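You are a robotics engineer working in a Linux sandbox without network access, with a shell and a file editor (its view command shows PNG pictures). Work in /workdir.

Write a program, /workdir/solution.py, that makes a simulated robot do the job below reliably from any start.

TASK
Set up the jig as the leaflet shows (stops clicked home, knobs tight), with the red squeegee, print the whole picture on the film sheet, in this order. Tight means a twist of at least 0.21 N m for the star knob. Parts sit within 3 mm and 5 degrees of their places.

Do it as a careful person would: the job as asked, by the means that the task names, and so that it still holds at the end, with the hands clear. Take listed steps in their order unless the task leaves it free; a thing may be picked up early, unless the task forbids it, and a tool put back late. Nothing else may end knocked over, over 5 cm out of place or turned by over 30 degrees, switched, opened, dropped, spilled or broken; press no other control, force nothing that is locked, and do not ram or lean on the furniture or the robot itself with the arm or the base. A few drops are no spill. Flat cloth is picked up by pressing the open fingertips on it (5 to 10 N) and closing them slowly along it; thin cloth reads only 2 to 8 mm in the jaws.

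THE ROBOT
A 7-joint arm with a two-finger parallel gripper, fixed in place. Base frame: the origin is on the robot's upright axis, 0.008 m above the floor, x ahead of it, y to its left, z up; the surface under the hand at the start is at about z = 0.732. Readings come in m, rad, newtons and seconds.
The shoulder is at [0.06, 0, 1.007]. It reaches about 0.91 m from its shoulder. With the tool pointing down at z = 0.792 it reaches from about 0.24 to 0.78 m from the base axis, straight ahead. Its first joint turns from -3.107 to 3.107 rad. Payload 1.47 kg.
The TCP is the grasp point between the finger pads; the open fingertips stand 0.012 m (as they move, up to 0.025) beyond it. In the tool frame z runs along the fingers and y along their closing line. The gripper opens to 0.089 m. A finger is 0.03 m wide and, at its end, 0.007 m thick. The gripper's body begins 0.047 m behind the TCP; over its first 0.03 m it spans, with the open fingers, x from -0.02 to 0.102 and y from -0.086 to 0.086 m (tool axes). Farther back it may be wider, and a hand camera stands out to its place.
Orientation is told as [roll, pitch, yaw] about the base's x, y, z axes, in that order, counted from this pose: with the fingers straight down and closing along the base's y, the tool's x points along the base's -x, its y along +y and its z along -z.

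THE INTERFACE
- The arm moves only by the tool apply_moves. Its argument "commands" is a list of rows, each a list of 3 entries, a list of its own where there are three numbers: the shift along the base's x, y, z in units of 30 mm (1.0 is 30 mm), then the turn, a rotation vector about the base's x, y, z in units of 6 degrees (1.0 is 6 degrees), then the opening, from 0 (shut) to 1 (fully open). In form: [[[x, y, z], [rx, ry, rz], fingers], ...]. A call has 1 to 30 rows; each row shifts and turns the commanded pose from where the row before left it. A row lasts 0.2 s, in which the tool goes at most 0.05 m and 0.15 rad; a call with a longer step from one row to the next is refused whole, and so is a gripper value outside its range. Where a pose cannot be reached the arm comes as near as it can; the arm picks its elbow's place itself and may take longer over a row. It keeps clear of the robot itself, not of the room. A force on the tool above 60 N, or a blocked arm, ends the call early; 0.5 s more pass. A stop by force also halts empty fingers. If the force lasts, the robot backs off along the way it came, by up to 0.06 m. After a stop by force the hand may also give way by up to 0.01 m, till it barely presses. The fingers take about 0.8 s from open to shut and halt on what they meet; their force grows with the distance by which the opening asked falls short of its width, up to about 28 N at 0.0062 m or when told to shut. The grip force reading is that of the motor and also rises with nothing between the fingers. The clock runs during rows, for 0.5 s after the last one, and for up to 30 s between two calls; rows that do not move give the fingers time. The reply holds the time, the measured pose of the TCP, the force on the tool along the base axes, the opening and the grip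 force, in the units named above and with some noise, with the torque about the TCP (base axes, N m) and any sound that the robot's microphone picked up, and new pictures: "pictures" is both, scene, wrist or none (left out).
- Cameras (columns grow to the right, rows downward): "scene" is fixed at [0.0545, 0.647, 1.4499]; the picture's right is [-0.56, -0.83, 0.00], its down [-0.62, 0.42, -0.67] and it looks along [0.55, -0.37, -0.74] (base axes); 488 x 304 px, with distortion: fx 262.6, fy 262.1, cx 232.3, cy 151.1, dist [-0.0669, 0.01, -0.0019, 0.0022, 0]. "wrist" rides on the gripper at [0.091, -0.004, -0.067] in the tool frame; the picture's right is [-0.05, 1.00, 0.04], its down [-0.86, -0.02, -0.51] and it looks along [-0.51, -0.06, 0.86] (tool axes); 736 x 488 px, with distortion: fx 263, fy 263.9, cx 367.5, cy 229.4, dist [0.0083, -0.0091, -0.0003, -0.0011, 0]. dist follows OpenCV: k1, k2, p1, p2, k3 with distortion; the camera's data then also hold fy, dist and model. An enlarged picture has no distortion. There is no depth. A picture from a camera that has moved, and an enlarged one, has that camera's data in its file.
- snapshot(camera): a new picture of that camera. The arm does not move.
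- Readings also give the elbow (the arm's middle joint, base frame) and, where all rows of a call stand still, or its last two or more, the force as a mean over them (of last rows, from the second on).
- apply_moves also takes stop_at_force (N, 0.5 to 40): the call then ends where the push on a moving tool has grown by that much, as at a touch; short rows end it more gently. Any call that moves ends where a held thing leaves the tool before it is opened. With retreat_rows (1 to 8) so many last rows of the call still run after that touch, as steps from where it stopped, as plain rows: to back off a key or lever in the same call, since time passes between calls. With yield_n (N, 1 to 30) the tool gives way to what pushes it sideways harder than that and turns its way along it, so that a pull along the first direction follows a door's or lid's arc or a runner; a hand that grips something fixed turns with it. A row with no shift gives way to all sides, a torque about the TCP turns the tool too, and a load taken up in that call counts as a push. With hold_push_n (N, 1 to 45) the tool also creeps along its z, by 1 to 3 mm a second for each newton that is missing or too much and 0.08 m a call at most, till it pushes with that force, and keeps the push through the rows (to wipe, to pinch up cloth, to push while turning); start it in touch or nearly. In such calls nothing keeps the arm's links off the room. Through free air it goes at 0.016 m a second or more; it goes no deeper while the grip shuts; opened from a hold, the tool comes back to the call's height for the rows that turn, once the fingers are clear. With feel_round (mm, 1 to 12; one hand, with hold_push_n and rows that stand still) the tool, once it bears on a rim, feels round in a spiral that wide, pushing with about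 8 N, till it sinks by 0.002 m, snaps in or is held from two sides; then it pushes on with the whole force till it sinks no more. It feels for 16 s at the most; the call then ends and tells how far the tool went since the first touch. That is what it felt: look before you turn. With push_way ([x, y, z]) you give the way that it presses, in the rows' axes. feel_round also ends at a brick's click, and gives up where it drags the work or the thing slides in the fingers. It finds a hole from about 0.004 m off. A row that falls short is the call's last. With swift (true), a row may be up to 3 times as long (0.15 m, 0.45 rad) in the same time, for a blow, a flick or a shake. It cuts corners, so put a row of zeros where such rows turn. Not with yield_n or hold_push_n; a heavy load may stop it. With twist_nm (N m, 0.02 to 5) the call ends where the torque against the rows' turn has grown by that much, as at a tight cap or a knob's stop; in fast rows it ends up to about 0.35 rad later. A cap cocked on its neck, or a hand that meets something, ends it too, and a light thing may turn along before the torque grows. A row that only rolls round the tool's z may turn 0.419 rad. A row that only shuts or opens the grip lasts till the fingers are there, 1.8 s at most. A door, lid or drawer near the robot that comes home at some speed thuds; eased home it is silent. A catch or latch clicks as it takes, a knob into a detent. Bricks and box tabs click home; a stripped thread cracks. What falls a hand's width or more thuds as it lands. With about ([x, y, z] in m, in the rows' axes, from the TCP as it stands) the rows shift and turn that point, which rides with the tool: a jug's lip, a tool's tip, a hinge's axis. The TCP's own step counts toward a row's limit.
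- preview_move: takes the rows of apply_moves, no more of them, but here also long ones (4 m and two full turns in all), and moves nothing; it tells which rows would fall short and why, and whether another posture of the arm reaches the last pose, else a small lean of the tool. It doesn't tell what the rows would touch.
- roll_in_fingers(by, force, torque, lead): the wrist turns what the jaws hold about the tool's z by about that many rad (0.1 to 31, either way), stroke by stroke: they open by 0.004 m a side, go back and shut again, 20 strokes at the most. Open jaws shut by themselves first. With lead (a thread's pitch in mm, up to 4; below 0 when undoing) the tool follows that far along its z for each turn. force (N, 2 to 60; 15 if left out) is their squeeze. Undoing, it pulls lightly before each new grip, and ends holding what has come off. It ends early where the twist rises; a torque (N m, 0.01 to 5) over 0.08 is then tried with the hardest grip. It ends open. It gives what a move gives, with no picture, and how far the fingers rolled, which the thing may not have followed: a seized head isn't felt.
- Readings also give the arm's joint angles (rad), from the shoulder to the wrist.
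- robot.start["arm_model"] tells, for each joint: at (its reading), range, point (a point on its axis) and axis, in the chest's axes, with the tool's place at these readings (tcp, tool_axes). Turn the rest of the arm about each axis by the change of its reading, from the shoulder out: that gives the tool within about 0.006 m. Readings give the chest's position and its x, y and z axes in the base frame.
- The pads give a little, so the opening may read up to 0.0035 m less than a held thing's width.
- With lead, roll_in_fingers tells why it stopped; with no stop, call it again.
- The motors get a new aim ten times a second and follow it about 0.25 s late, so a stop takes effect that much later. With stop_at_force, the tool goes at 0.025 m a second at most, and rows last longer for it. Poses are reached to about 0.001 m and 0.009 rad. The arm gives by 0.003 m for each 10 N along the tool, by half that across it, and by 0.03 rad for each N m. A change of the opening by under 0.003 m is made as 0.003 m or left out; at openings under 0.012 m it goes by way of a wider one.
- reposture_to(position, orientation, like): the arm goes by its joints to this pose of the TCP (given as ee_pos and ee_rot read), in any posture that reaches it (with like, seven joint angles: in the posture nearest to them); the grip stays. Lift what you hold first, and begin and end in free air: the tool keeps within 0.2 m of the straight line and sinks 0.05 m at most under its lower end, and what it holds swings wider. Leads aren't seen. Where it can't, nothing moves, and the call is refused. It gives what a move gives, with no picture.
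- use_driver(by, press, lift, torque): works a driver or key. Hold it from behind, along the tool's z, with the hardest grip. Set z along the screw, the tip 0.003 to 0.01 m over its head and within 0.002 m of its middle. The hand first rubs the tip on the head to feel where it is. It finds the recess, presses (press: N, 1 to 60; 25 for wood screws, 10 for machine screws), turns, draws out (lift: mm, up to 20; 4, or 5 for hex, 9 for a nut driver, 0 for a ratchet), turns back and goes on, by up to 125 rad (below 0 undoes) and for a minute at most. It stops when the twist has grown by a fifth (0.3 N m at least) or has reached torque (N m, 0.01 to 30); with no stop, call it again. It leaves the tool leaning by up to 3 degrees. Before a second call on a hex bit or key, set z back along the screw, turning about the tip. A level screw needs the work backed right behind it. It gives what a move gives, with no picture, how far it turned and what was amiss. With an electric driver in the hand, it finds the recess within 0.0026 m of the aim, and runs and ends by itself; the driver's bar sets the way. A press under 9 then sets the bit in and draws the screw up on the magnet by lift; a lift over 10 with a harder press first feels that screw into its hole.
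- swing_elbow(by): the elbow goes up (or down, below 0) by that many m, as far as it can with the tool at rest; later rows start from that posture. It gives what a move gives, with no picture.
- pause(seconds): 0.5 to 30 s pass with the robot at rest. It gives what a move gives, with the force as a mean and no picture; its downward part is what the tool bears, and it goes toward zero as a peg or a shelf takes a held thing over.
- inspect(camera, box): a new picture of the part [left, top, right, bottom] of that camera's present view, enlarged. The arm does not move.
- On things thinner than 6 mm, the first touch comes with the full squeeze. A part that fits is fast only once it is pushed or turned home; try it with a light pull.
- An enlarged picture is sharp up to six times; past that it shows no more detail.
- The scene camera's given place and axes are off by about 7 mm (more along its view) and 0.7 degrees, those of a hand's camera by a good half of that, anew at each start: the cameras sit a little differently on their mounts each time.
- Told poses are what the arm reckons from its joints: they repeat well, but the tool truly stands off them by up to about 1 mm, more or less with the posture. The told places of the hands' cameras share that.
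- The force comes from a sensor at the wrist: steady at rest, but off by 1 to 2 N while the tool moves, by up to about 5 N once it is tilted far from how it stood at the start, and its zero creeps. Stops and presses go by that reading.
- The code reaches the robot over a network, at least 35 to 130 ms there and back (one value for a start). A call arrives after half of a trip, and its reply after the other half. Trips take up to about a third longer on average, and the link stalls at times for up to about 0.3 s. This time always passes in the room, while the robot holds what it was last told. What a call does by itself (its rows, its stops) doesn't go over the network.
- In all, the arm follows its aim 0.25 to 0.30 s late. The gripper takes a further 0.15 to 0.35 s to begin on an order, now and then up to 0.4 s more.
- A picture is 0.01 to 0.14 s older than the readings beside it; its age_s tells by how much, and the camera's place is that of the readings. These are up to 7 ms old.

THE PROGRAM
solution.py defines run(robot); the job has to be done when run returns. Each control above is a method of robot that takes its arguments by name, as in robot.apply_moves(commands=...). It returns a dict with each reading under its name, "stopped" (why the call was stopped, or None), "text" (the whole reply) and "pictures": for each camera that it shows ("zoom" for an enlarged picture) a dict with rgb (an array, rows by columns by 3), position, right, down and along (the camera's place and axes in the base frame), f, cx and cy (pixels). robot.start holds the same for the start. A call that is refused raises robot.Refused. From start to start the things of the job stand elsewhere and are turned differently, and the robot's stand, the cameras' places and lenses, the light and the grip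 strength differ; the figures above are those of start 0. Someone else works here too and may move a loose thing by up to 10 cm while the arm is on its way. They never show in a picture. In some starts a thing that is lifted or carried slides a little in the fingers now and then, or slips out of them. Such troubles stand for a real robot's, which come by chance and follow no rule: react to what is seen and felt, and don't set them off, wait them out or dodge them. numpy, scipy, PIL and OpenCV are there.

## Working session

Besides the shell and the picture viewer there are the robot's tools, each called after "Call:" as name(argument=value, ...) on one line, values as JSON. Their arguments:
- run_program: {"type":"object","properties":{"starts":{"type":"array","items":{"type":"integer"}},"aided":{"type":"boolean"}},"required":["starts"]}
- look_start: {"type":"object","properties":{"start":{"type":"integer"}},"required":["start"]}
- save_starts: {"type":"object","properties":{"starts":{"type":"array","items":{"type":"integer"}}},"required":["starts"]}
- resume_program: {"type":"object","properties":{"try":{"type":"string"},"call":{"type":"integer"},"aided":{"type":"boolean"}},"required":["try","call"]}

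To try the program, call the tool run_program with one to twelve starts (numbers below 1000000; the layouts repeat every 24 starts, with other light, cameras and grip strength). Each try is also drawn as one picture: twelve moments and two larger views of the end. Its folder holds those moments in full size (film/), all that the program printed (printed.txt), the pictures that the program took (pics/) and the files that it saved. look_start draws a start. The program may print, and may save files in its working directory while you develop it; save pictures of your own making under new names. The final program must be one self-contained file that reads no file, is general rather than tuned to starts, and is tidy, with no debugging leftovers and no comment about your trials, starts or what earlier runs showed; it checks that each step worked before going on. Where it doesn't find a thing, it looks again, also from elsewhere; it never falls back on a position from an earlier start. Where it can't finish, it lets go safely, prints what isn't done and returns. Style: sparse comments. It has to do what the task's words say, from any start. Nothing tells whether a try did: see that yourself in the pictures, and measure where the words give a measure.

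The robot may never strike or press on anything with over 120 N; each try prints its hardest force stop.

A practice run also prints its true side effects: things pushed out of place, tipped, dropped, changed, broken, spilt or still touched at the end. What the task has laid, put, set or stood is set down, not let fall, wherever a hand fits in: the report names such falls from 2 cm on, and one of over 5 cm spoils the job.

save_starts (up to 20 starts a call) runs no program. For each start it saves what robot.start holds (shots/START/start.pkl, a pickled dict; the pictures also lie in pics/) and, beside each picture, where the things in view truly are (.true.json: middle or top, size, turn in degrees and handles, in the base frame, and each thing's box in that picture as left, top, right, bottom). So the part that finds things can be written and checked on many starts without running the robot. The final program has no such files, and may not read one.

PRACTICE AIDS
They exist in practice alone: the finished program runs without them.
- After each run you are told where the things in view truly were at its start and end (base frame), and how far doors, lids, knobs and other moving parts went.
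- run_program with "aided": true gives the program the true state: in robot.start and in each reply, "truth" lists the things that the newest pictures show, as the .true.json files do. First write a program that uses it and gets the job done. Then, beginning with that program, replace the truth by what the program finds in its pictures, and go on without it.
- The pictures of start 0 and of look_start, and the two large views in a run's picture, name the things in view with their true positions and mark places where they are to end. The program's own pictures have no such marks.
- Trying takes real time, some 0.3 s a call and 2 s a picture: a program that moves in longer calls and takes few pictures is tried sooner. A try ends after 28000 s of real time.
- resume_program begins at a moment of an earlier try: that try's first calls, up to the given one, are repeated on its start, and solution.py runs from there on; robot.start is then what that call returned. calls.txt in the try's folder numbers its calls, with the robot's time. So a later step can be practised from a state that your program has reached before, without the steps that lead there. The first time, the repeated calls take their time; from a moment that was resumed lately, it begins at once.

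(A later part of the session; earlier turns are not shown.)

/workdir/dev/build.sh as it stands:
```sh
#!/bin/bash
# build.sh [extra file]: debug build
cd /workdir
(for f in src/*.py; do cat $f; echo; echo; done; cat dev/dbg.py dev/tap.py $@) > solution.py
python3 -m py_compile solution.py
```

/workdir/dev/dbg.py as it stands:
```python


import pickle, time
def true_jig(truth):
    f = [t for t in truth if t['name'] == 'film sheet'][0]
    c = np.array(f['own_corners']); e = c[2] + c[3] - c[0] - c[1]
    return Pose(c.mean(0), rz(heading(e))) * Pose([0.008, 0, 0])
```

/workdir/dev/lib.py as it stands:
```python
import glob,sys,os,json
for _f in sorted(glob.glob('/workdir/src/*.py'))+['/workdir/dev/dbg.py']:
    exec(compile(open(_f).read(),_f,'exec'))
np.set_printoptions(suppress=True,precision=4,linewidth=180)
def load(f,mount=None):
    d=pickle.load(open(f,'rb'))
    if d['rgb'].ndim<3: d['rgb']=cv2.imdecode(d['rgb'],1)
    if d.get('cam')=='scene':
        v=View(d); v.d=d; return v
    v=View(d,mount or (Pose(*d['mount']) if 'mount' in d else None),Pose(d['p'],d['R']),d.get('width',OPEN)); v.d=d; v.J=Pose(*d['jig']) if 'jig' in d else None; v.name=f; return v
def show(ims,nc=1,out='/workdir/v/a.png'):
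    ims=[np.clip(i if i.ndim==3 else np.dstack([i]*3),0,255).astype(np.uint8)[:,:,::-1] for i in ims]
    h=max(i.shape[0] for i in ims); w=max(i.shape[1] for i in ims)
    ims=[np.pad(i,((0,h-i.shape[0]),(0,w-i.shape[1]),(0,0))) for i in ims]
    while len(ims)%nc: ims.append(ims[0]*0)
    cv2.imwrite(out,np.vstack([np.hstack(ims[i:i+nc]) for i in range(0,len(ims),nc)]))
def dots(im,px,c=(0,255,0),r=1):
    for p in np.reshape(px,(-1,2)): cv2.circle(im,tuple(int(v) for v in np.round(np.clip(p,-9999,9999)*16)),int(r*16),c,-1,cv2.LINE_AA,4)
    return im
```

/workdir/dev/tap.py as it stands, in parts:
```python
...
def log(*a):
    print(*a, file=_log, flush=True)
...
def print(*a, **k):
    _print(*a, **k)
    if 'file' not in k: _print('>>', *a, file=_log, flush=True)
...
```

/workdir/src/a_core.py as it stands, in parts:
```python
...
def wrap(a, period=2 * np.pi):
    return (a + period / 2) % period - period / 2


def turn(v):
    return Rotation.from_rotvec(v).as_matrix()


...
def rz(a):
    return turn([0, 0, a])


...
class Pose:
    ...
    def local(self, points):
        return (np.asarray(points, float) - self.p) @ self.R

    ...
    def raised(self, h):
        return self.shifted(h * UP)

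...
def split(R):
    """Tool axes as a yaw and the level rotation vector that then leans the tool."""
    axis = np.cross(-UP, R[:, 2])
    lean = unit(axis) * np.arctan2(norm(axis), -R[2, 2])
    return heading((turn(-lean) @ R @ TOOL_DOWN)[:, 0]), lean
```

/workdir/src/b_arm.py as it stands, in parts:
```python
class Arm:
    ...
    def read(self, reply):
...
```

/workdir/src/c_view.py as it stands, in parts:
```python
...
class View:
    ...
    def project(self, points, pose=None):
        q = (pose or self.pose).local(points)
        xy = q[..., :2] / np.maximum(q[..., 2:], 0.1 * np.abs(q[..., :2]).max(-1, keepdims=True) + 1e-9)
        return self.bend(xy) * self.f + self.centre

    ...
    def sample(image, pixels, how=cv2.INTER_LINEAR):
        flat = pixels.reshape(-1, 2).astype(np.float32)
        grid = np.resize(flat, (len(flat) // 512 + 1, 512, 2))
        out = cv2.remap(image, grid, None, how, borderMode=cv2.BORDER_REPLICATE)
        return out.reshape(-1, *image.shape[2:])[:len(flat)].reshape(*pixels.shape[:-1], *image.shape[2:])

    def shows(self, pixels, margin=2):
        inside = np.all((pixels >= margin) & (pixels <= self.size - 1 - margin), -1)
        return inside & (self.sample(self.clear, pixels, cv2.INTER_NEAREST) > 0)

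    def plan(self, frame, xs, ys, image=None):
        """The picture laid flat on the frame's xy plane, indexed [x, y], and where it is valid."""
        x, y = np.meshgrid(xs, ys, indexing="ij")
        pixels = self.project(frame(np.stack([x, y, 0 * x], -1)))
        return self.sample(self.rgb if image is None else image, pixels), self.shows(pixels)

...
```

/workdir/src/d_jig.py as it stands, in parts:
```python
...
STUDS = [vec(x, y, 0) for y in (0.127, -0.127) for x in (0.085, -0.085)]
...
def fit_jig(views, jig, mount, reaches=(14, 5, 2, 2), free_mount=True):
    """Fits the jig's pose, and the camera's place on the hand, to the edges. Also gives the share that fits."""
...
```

```bash
cd /workdir
cat runs/008_start6/log.txt; python3 -c "
import pickle;print(pickle.load(open('shots/6/start.pkl','rb'))['joint angles'])"; grep -h '^jig' runs/008*/log.txt; python3 - <<'E'
exec(open('dev/lib.py').read())
ims=[]
for s in (1,2,4,5,7,8,10):
    V=[load(f) for f in sorted(glob.glob(f'runs/008_start{s}/i*.pkl'))]; J=V[-1].J
    z=[v for v in V if v.d['kind']=='zoom'][0]; ims.append(cv2.resize(z.rgb[::-1,::-1],(600,400),interpolation=cv2.INTER_AREA)[40:360,50:550]*1.3)
    L=[t for v in V for t in v.d['truth'] if t['name']=='leaflet'][0]; T=true_jig(V[1].d['truth'])
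    print(s,'leaf',J.local(L['centre']),round(L['yaw']-np.degrees(J.yaw)),L['size'],'jig err',(J.local(T.p)*1000).round(1),[ (J.local(fit_jig([v],J,Pose(*v.d['mount']),(3,2),False)[0](p))*1000-p*1000).round(2) for v,p in zip(V[-2:],(STUDS[0],STUDS[3]))])
show(ims[:6],3)
E
```

```text
1 4s find_jig/look_down/travel  command=30 p [ 404.4  -19.2 1014.5] r [-0.14, -0.079, 1.138] F [-0.2 -0.1 -0.3] T [ 0.02 -0.02  0.  ] w88.9 g0.1 q [ 2.3 -2.  -0.4  2.3 -1.4  2.7 -3.1] out of reach, approached as far as the arm can: row 12 (row 12: joint 2, 7 at its end (1 is at the shoulder); short by 0.002 m and 0.087 rad)
2 5s find_jig/look_down/travel  command=2 p [ 404.4  -19.2 1014.5] r [-0.139, -0.075, 1.138] F [ 0.  -0.1  0.3] T [0.01 0.   0.01] w88.9 g0.1 q [ 2.3 -2.  -0.4  2.3 -1.4  2.7 -3.1] mean force: [-0.05, -0.05, 0.06]
[1.292, -0.904, -1.018, 2.208, -0.733, 1.536, -2.604]
jig 0.9581759309228278 [0.5769 0.1266 0.7671] 0.04011692509658865 [-0.0008  0.0011  0.0401] [0.001  0.0047 0.0035] [-0.0029 -0.001  -0.0022]
jig 0.9722025912838633 [0.3357 0.417  0.7568] 0.6723694328598616 [-0.0021  0.0003  0.6724] [-0.001  -0.0017 -0.0047] [-0.0037  0.0002 -0.0096]
jig 0.9857073643410853 [ 0.4432 -0.0652  0.7554] -0.08752189867399468 [-0.0013  0.0018 -0.0875] [ 0.0003  0.0037 -0.009 ] [-0.002   0.0064 -0.0078]
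jig 0.9854160709179296 [0.3158 0.4403 0.7495] 0.8690024010378243 [-0.0024  0.0015  0.869 ] [0.0036 0.0035 0.004 ] [-0.0009  0.0068 -0.0061]
jig 0.9712970484700785 [0.3066 0.4285 0.7486] 0.8866310941958807 [-0.0016 -0.0003  0.8866] [ 0.0049  0.0059 -0.0018] [0.0049 0.0068 0.0041]
jig 0.9845695722793719 [0.3761 0.3779 0.7494] 0.8024617828362076 [-0.0005 -0.0009  0.8025] [ 0.002   0.0032 -0.0052] [-0.0028  0.006   0.0007]
jig 0.9737889070910367 [0.397  0.349  0.7671] 0.7951893570906082 [-0.0001 -0.0018  0.7952] [ 0.0029 -0.0003 -0.0069] [ 0.0003 -0.0063  0.0003]Traceback (most recent call last):
  File "<stdin>", line 6, in <module>
IndexError: list index out of range
```

View /workdir/v/a.png

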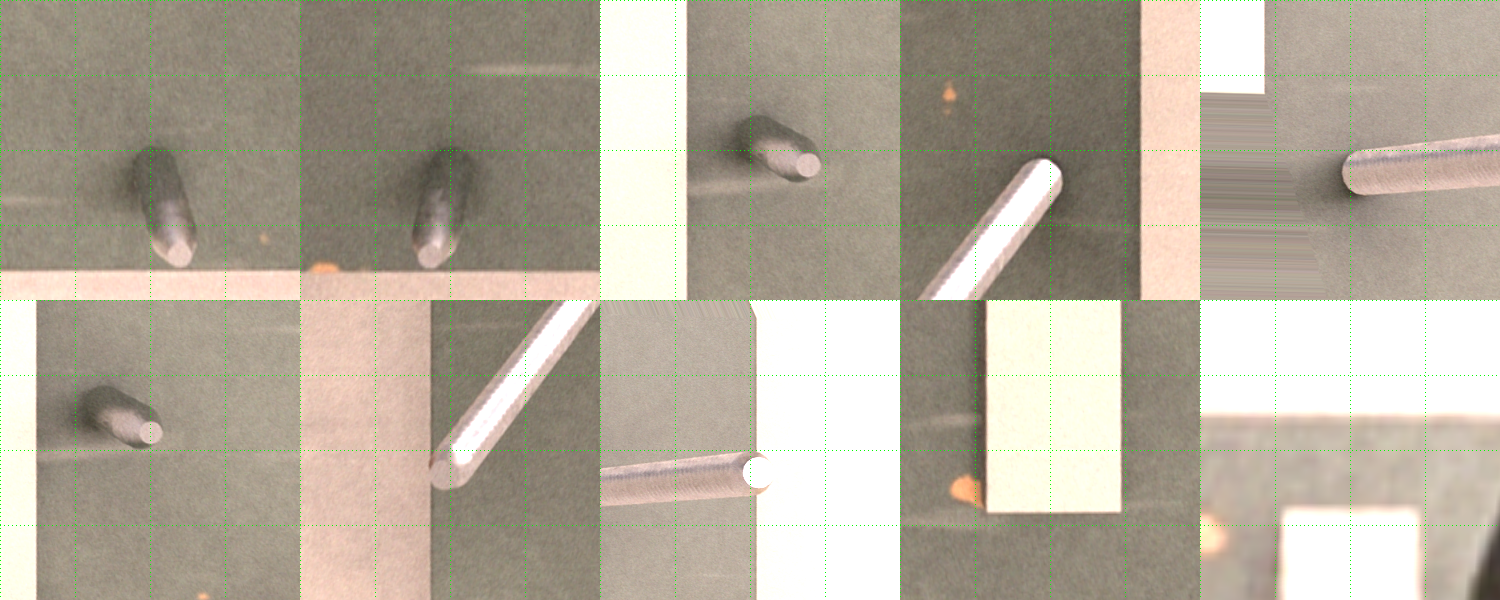

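```bash
cd /workdir; python3 - <<'E'
exec(open('dev/lib.py').read())
ims=[]
for s in (1,2,4,5,7,8,10):
    V=[load(f) for f in sorted(glob.glob(f'runs/008_start{s}/i*.pkl'))]; J=V[-1].J
    z=[v for v in V if v.d['kind']=='zoom'][0]; ims.append(cv2.resize(z.rgb[::-1,::-1],(600,400),interpolation=cv2.INTER_AREA)[40:360,50:550]*1.3)
    L=[t for v in V for t in v.d['truth'] if t['name']=='leaflet'][:1]; T=true_jig(V[1].d['truth'])
    print(s,'leaf',[(J.local(l['centre']),round(l['yaw']-np.degrees(J.yaw))) for l in L],'jig err',(J.local(T.p)*1000).round(1),[ (J.local(fit_jig([v],J,Pose(*v.d['mount']),(3,2),False)[0](p))*1000-p*1000).round(2) for v,p in zip(V[-2:],(STUDS[0],STUDS[3]))])
show(ims[:6],3)
E
```

```text
1 leaf [] jig err [ 0.5 -0.8  0.9] [array([-0.34, -0.18,  0.07]), array([0.39, 0.05, 0.29])]
2 leaf [] jig err [ 0.6 -0.4  1.1] [array([-0.53, -0.14,  0.19]), array([0.5 , 0.21, 0.03])]
4 leaf [(array([ 0.387 , -0.0384,  0.1205]), -97)] jig err [0.8 0.3 2. ] [array([-0.05, -0.15,  0.21]), array([-0.02,  0.13, -0.  ])]
5 leaf [] jig err [0.3 0.7 1.4] [array([ 0.34, -0.17, -0.29]), array([-0.53,  0.76, -0.05])]
7 leaf [] jig err [-0.2 -0.1  0.6] [array([-0.22,  0.06, -0.21]), array([ 0.28, -0.1 ,  0.47])]
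8 leaf [(array([ 0.3884, -0.0477,  0.1219]), -87)] jig err [-0.7  0.2 -0.1] [array([ 0.16,  0.25, -0.18]), array([-0.08,  0.53,  0.19])]
10 leaf [(array([ 0.3636, -0.0543,  0.1212]), -97)] jig err [ 0.5 -0.2  1.2] [array([-0.42,  0.14,  0.3 ]), array([ 0.32, -0.17,  0.29])]
```

View /workdir/v/a.png

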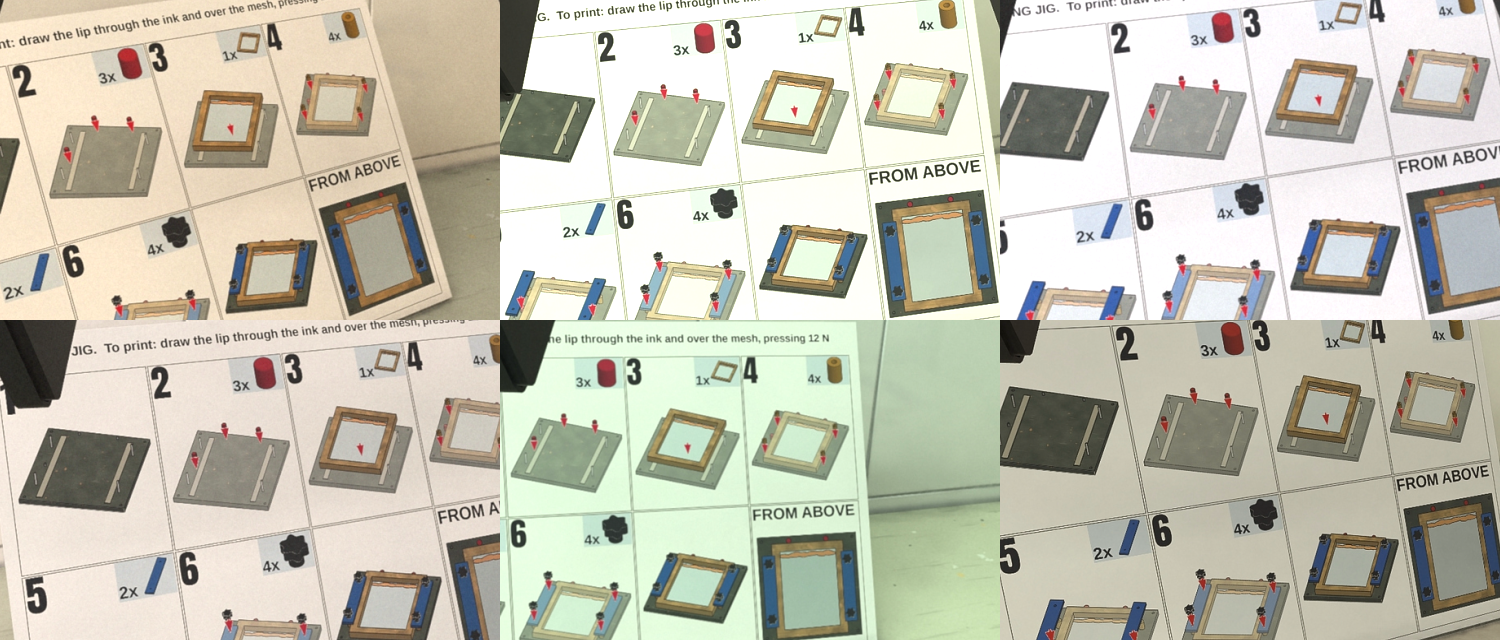

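```bash
cd /workdir; python3 - <<'E'
exec(open('dev/lib.py').read())
ims=[];b=[]
for s in (1,2,4,5,7,8,10):
    V=[load(f) for f in sorted(glob.glob(f'runs/008_start{s}/i*.pkl'))]; J=V[-1].J
    z=[v for v in V if v.d['kind']=='zoom'][0]; ims.append(z.rgb[::-1,::-1][:90,400:]*1.2)
    if s in(2,7): b+=[cv2.resize(v.rgb,(490,325),interpolation=cv2.INTER_AREA) for v in V[6:10]]
show(ims,4); show(b,4,'v/b.png')
E
```

```text
(no output)
```

View /workdir/v/a.png

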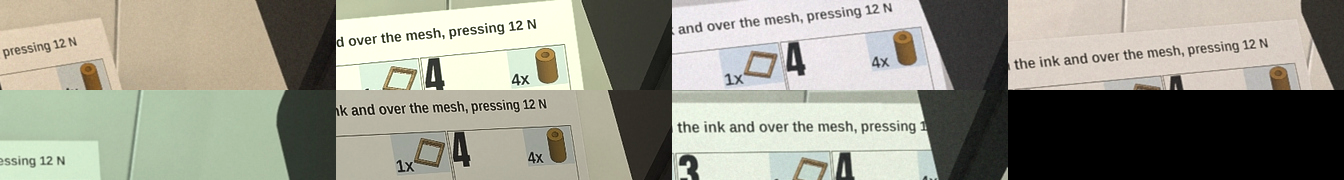

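View /workdir/v/b.png

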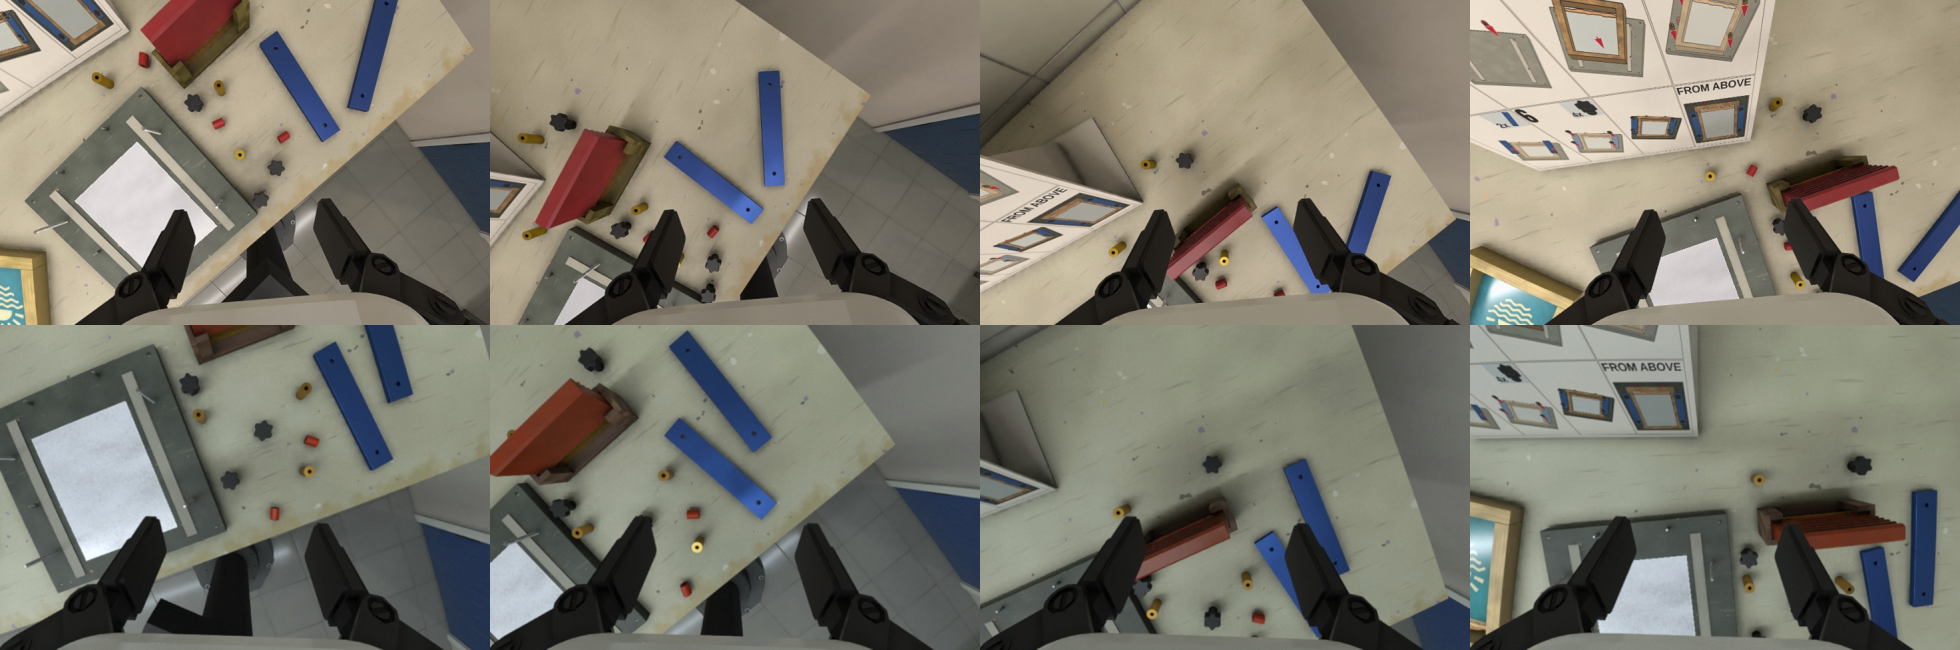

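```bash
cd /workdir; cat > /tmp/a.py <<'E'
exec(open('dev/lib.py').read())
import matplotlib; matplotlib.use('Agg'); import matplotlib.pyplot as plt
E
python3 /tmp/a.py 2>&1 | tail -1; cat > /tmp/a.py <<'E'
exec(open('dev/lib.py').read())
ims=[]
for s in (1,2,4,5,7,8,10):
    V=[load(f) for f in sorted(glob.glob(f'runs/008_start{s}/i*.pkl'))][6:11]; J=V[-1].J
    im=np.full((400,400,3),255.,np.float32); st={}
    for k in range(-2,4): im[int(300-k*100)%400,:]=200; im[:,int(150+k*100)%400]=200
    for v in V:
        p,ok=v.plan(J.raised(-.018),np.arange(-.15,.3,.01),np.r_[np.arange(-.6,-.17,.01),np.arange(.17,.6,.01)]); ref=np.median(p[ok],0)
        L=[('table',p[ok][::20])]
        for t in v.d['truth']:
            if t['name'] in('film sheet','leaflet'): continue
            c=np.array(t['centre']); r=np.random.randn(12,3)*0.002
            if 'knob' in t['name']: c[2]+=.008
            if 'screen' in t['name']:
                F=Pose(c,rz(np.radians(t['yaw']))); px=v.project(F(r+[.104,0,.012])); L.append(('wood',v.sample(v.rgb,px)[v.shows(px)])); c=F([0.06,-.07,-.012]); r*=4
            if 'squee' in t['name']: c[2]+=.03; px=v.project(J([.145,-.215,.01]+r*2)); L.append(('holder',v.sample(v.rgb,px)[v.shows(px)]))
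            px=v.project(c+r); L.append((t['name'].split()[-1],v.sample(v.rgb,px)[v.shows(px)]))
        for n,c in L:
            q=np.log((c+4)/(ref+4)); st.setdefault(n,[]).append(q)
            col=dict(table=(170,170,170),wood=(0,200,0),holder=(120,70,0),spacer=(240,200,0),stop=(255,0,0),knob=(0,0,0),bar=(0,0,255),squeegee=(255,0,255),screen=(0,200,200))[n]
            dots(im,np.c_[150+100*(q[:,0]-q[:,1]),300-100*(q[:,1]-q[:,2])],col,1)
    ims.append(im); print(s,ref,{n:np.percentile(np.exp(np.concatenate(q).max(1)),[10,50,90]).round(2).tolist() for n,q in st.items() if n in('knob','holder','spacer','table')})
show(ims,4)
E
python3 /tmp/a.py
```

```text
ModuleNotFoundError: No module named 'matplotlib'
1 [146.3711 149.3242 127.0195] {'table': [0.75, 1.02, 1.19], 'spacer': [0.64, 0.88, 1.46], 'knob': [0.4, 0.47, 0.68], 'holder': [0.44, 0.55, 0.7]}
2 [198.7471 184.7275 157.1289] {'table': [0.67, 1.02, 1.17], 'spacer': [0.51, 0.67, 0.84], 'knob': [0.34, 0.41, 0.6], 'holder': [0.35, 0.51, 0.83]}
4 [201.25   203.959  170.6953] {'table': [0.68, 1.03, 1.17], 'spacer': [0.57, 0.78, 1.12], 'knob': [0.29, 0.37, 0.49], 'holder': [0.35, 0.55, 0.59]}
5 [174.9414 162.6885 138.1875] {'table': [0.66, 1.02, 1.19], 'spacer': [0.47, 0.79, 1.4], 'knob': [0.42, 0.49, 0.66], 'holder': [0.35, 0.47, 0.65]}
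7 [168.4141 164.7656 142.9062] {'table': [0.64, 1.01, 1.19], 'spacer': [0.62, 0.87, 1.16], 'knob': [0.33, 0.42, 0.51], 'holder': [0.42, 0.56, 0.91]}
8 [156.0391 141.7827 125.4116] {'table': [0.74, 1.02, 1.26], 'spacer': [0.33, 0.81, 1.29], 'knob': [0.39, 0.54, 1.05], 'holder': [0.45, 0.61, 0.89]}
10 [167.916  172.1152 149.793 ] {'table': [0.71, 1.02, 1.22], 'spacer': [0.46, 0.7, 1.05], 'knob': [0.39, 0.52, 0.64], 'holder': [0.55, 0.7, 0.88]}
```

View /workdir/v/a.png

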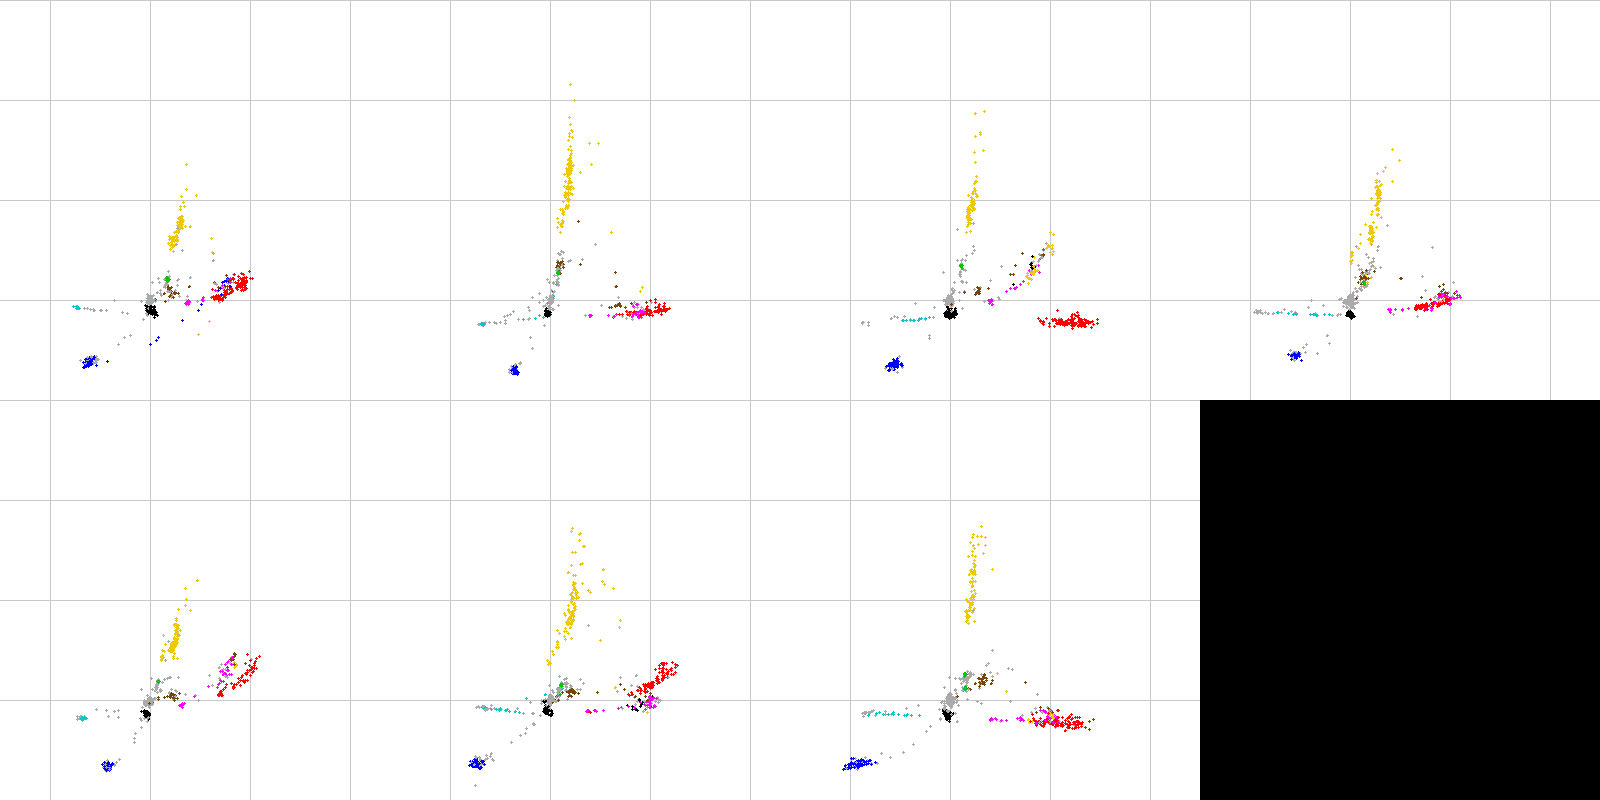

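```bash
cd /workdir; cat >> dev/lib.py <<'E'
def views(run): return [load(f) for f in sorted(glob.glob(f'/workdir/runs/{run}/i*.pkl'))]
def grid(v,F,hx,hy,cell,g=0.01,gain=1.4):
    xs=np.arange(-round(hx/cell),round(hx/cell)+1)*cell; ys=np.arange(-round(hy/cell),round(hy/cell)+1)*cell
    im=v.plan(F,xs,ys)[0]*gain
    for i,x in enumerate(xs):
        if abs(wrap(x,g))<cell/2: im[i,::(6 if abs(x)>1e-6 else 2)]=(0,255,0)
    for i,x in enumerate(ys):
        if abs(wrap(x,g))<cell/2: im[::(6 if abs(x)>1e-6 else 2),i]=(0,255,0)
    return im
def tr(v,name): return [t for t in v.d['truth'] if name in t['name']]
def tpose(t): return Pose(t['centre'],rz(np.radians(t['yaw'])))
E
cat > /tmp/a.py <<'E'
exec(open('dev/lib.py').read())
V=views('008_start8'); J=V[-1].J; o=[]
v=V[10]; S=tpose(tr(v,'screen')[0]); o+= [grid(v,S.raised(.0125),.13,.16,.00066,.02,1.1),grid(v,S.raised(-.012),.13,.16,.00066,.02,1.1)]
L=tpose([t for v in V for t in tr(v,'leaflet')][0])*Pose([0,0,0],rz(np.pi/2))
a=np.radians(60)
F=L*Pose([-.0895,0,-.123],turn([0,-a,0]))*Pose([.14,0,0]); o.append(grid(V[12],F,.16,.22,.001,.04,1)); o.append(grid(V[9],F,.16,.22,.001,.04,1))
V=views('008_start7'); J=V[-1].J
H=J*Pose([.145,-.3,-.018])
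o.append(grid(V[8],H.raised(.02),.07,.12,.0005,.02,1.8)); 
side=H*Pose([-.025,0,.05],turn([0,np.pi/2,0]))
o.append(grid(V[7],side,.07,.12,.0005,.02,1.8)); 
o.append(grid(V[9],H*Pose([0,.075,.05],turn([0,np.pi/2,0])@turn([np.pi/2,0,0])),.07,.12,.0005,.02,1.8))
o.append(grid(V[7],tpose(tr(V[7],'bar')[0]).raised(.0045),.04,.12,.0005,.01))
show(o,4)
E
python3 /tmp/a.py
```

```text
(no output)
```

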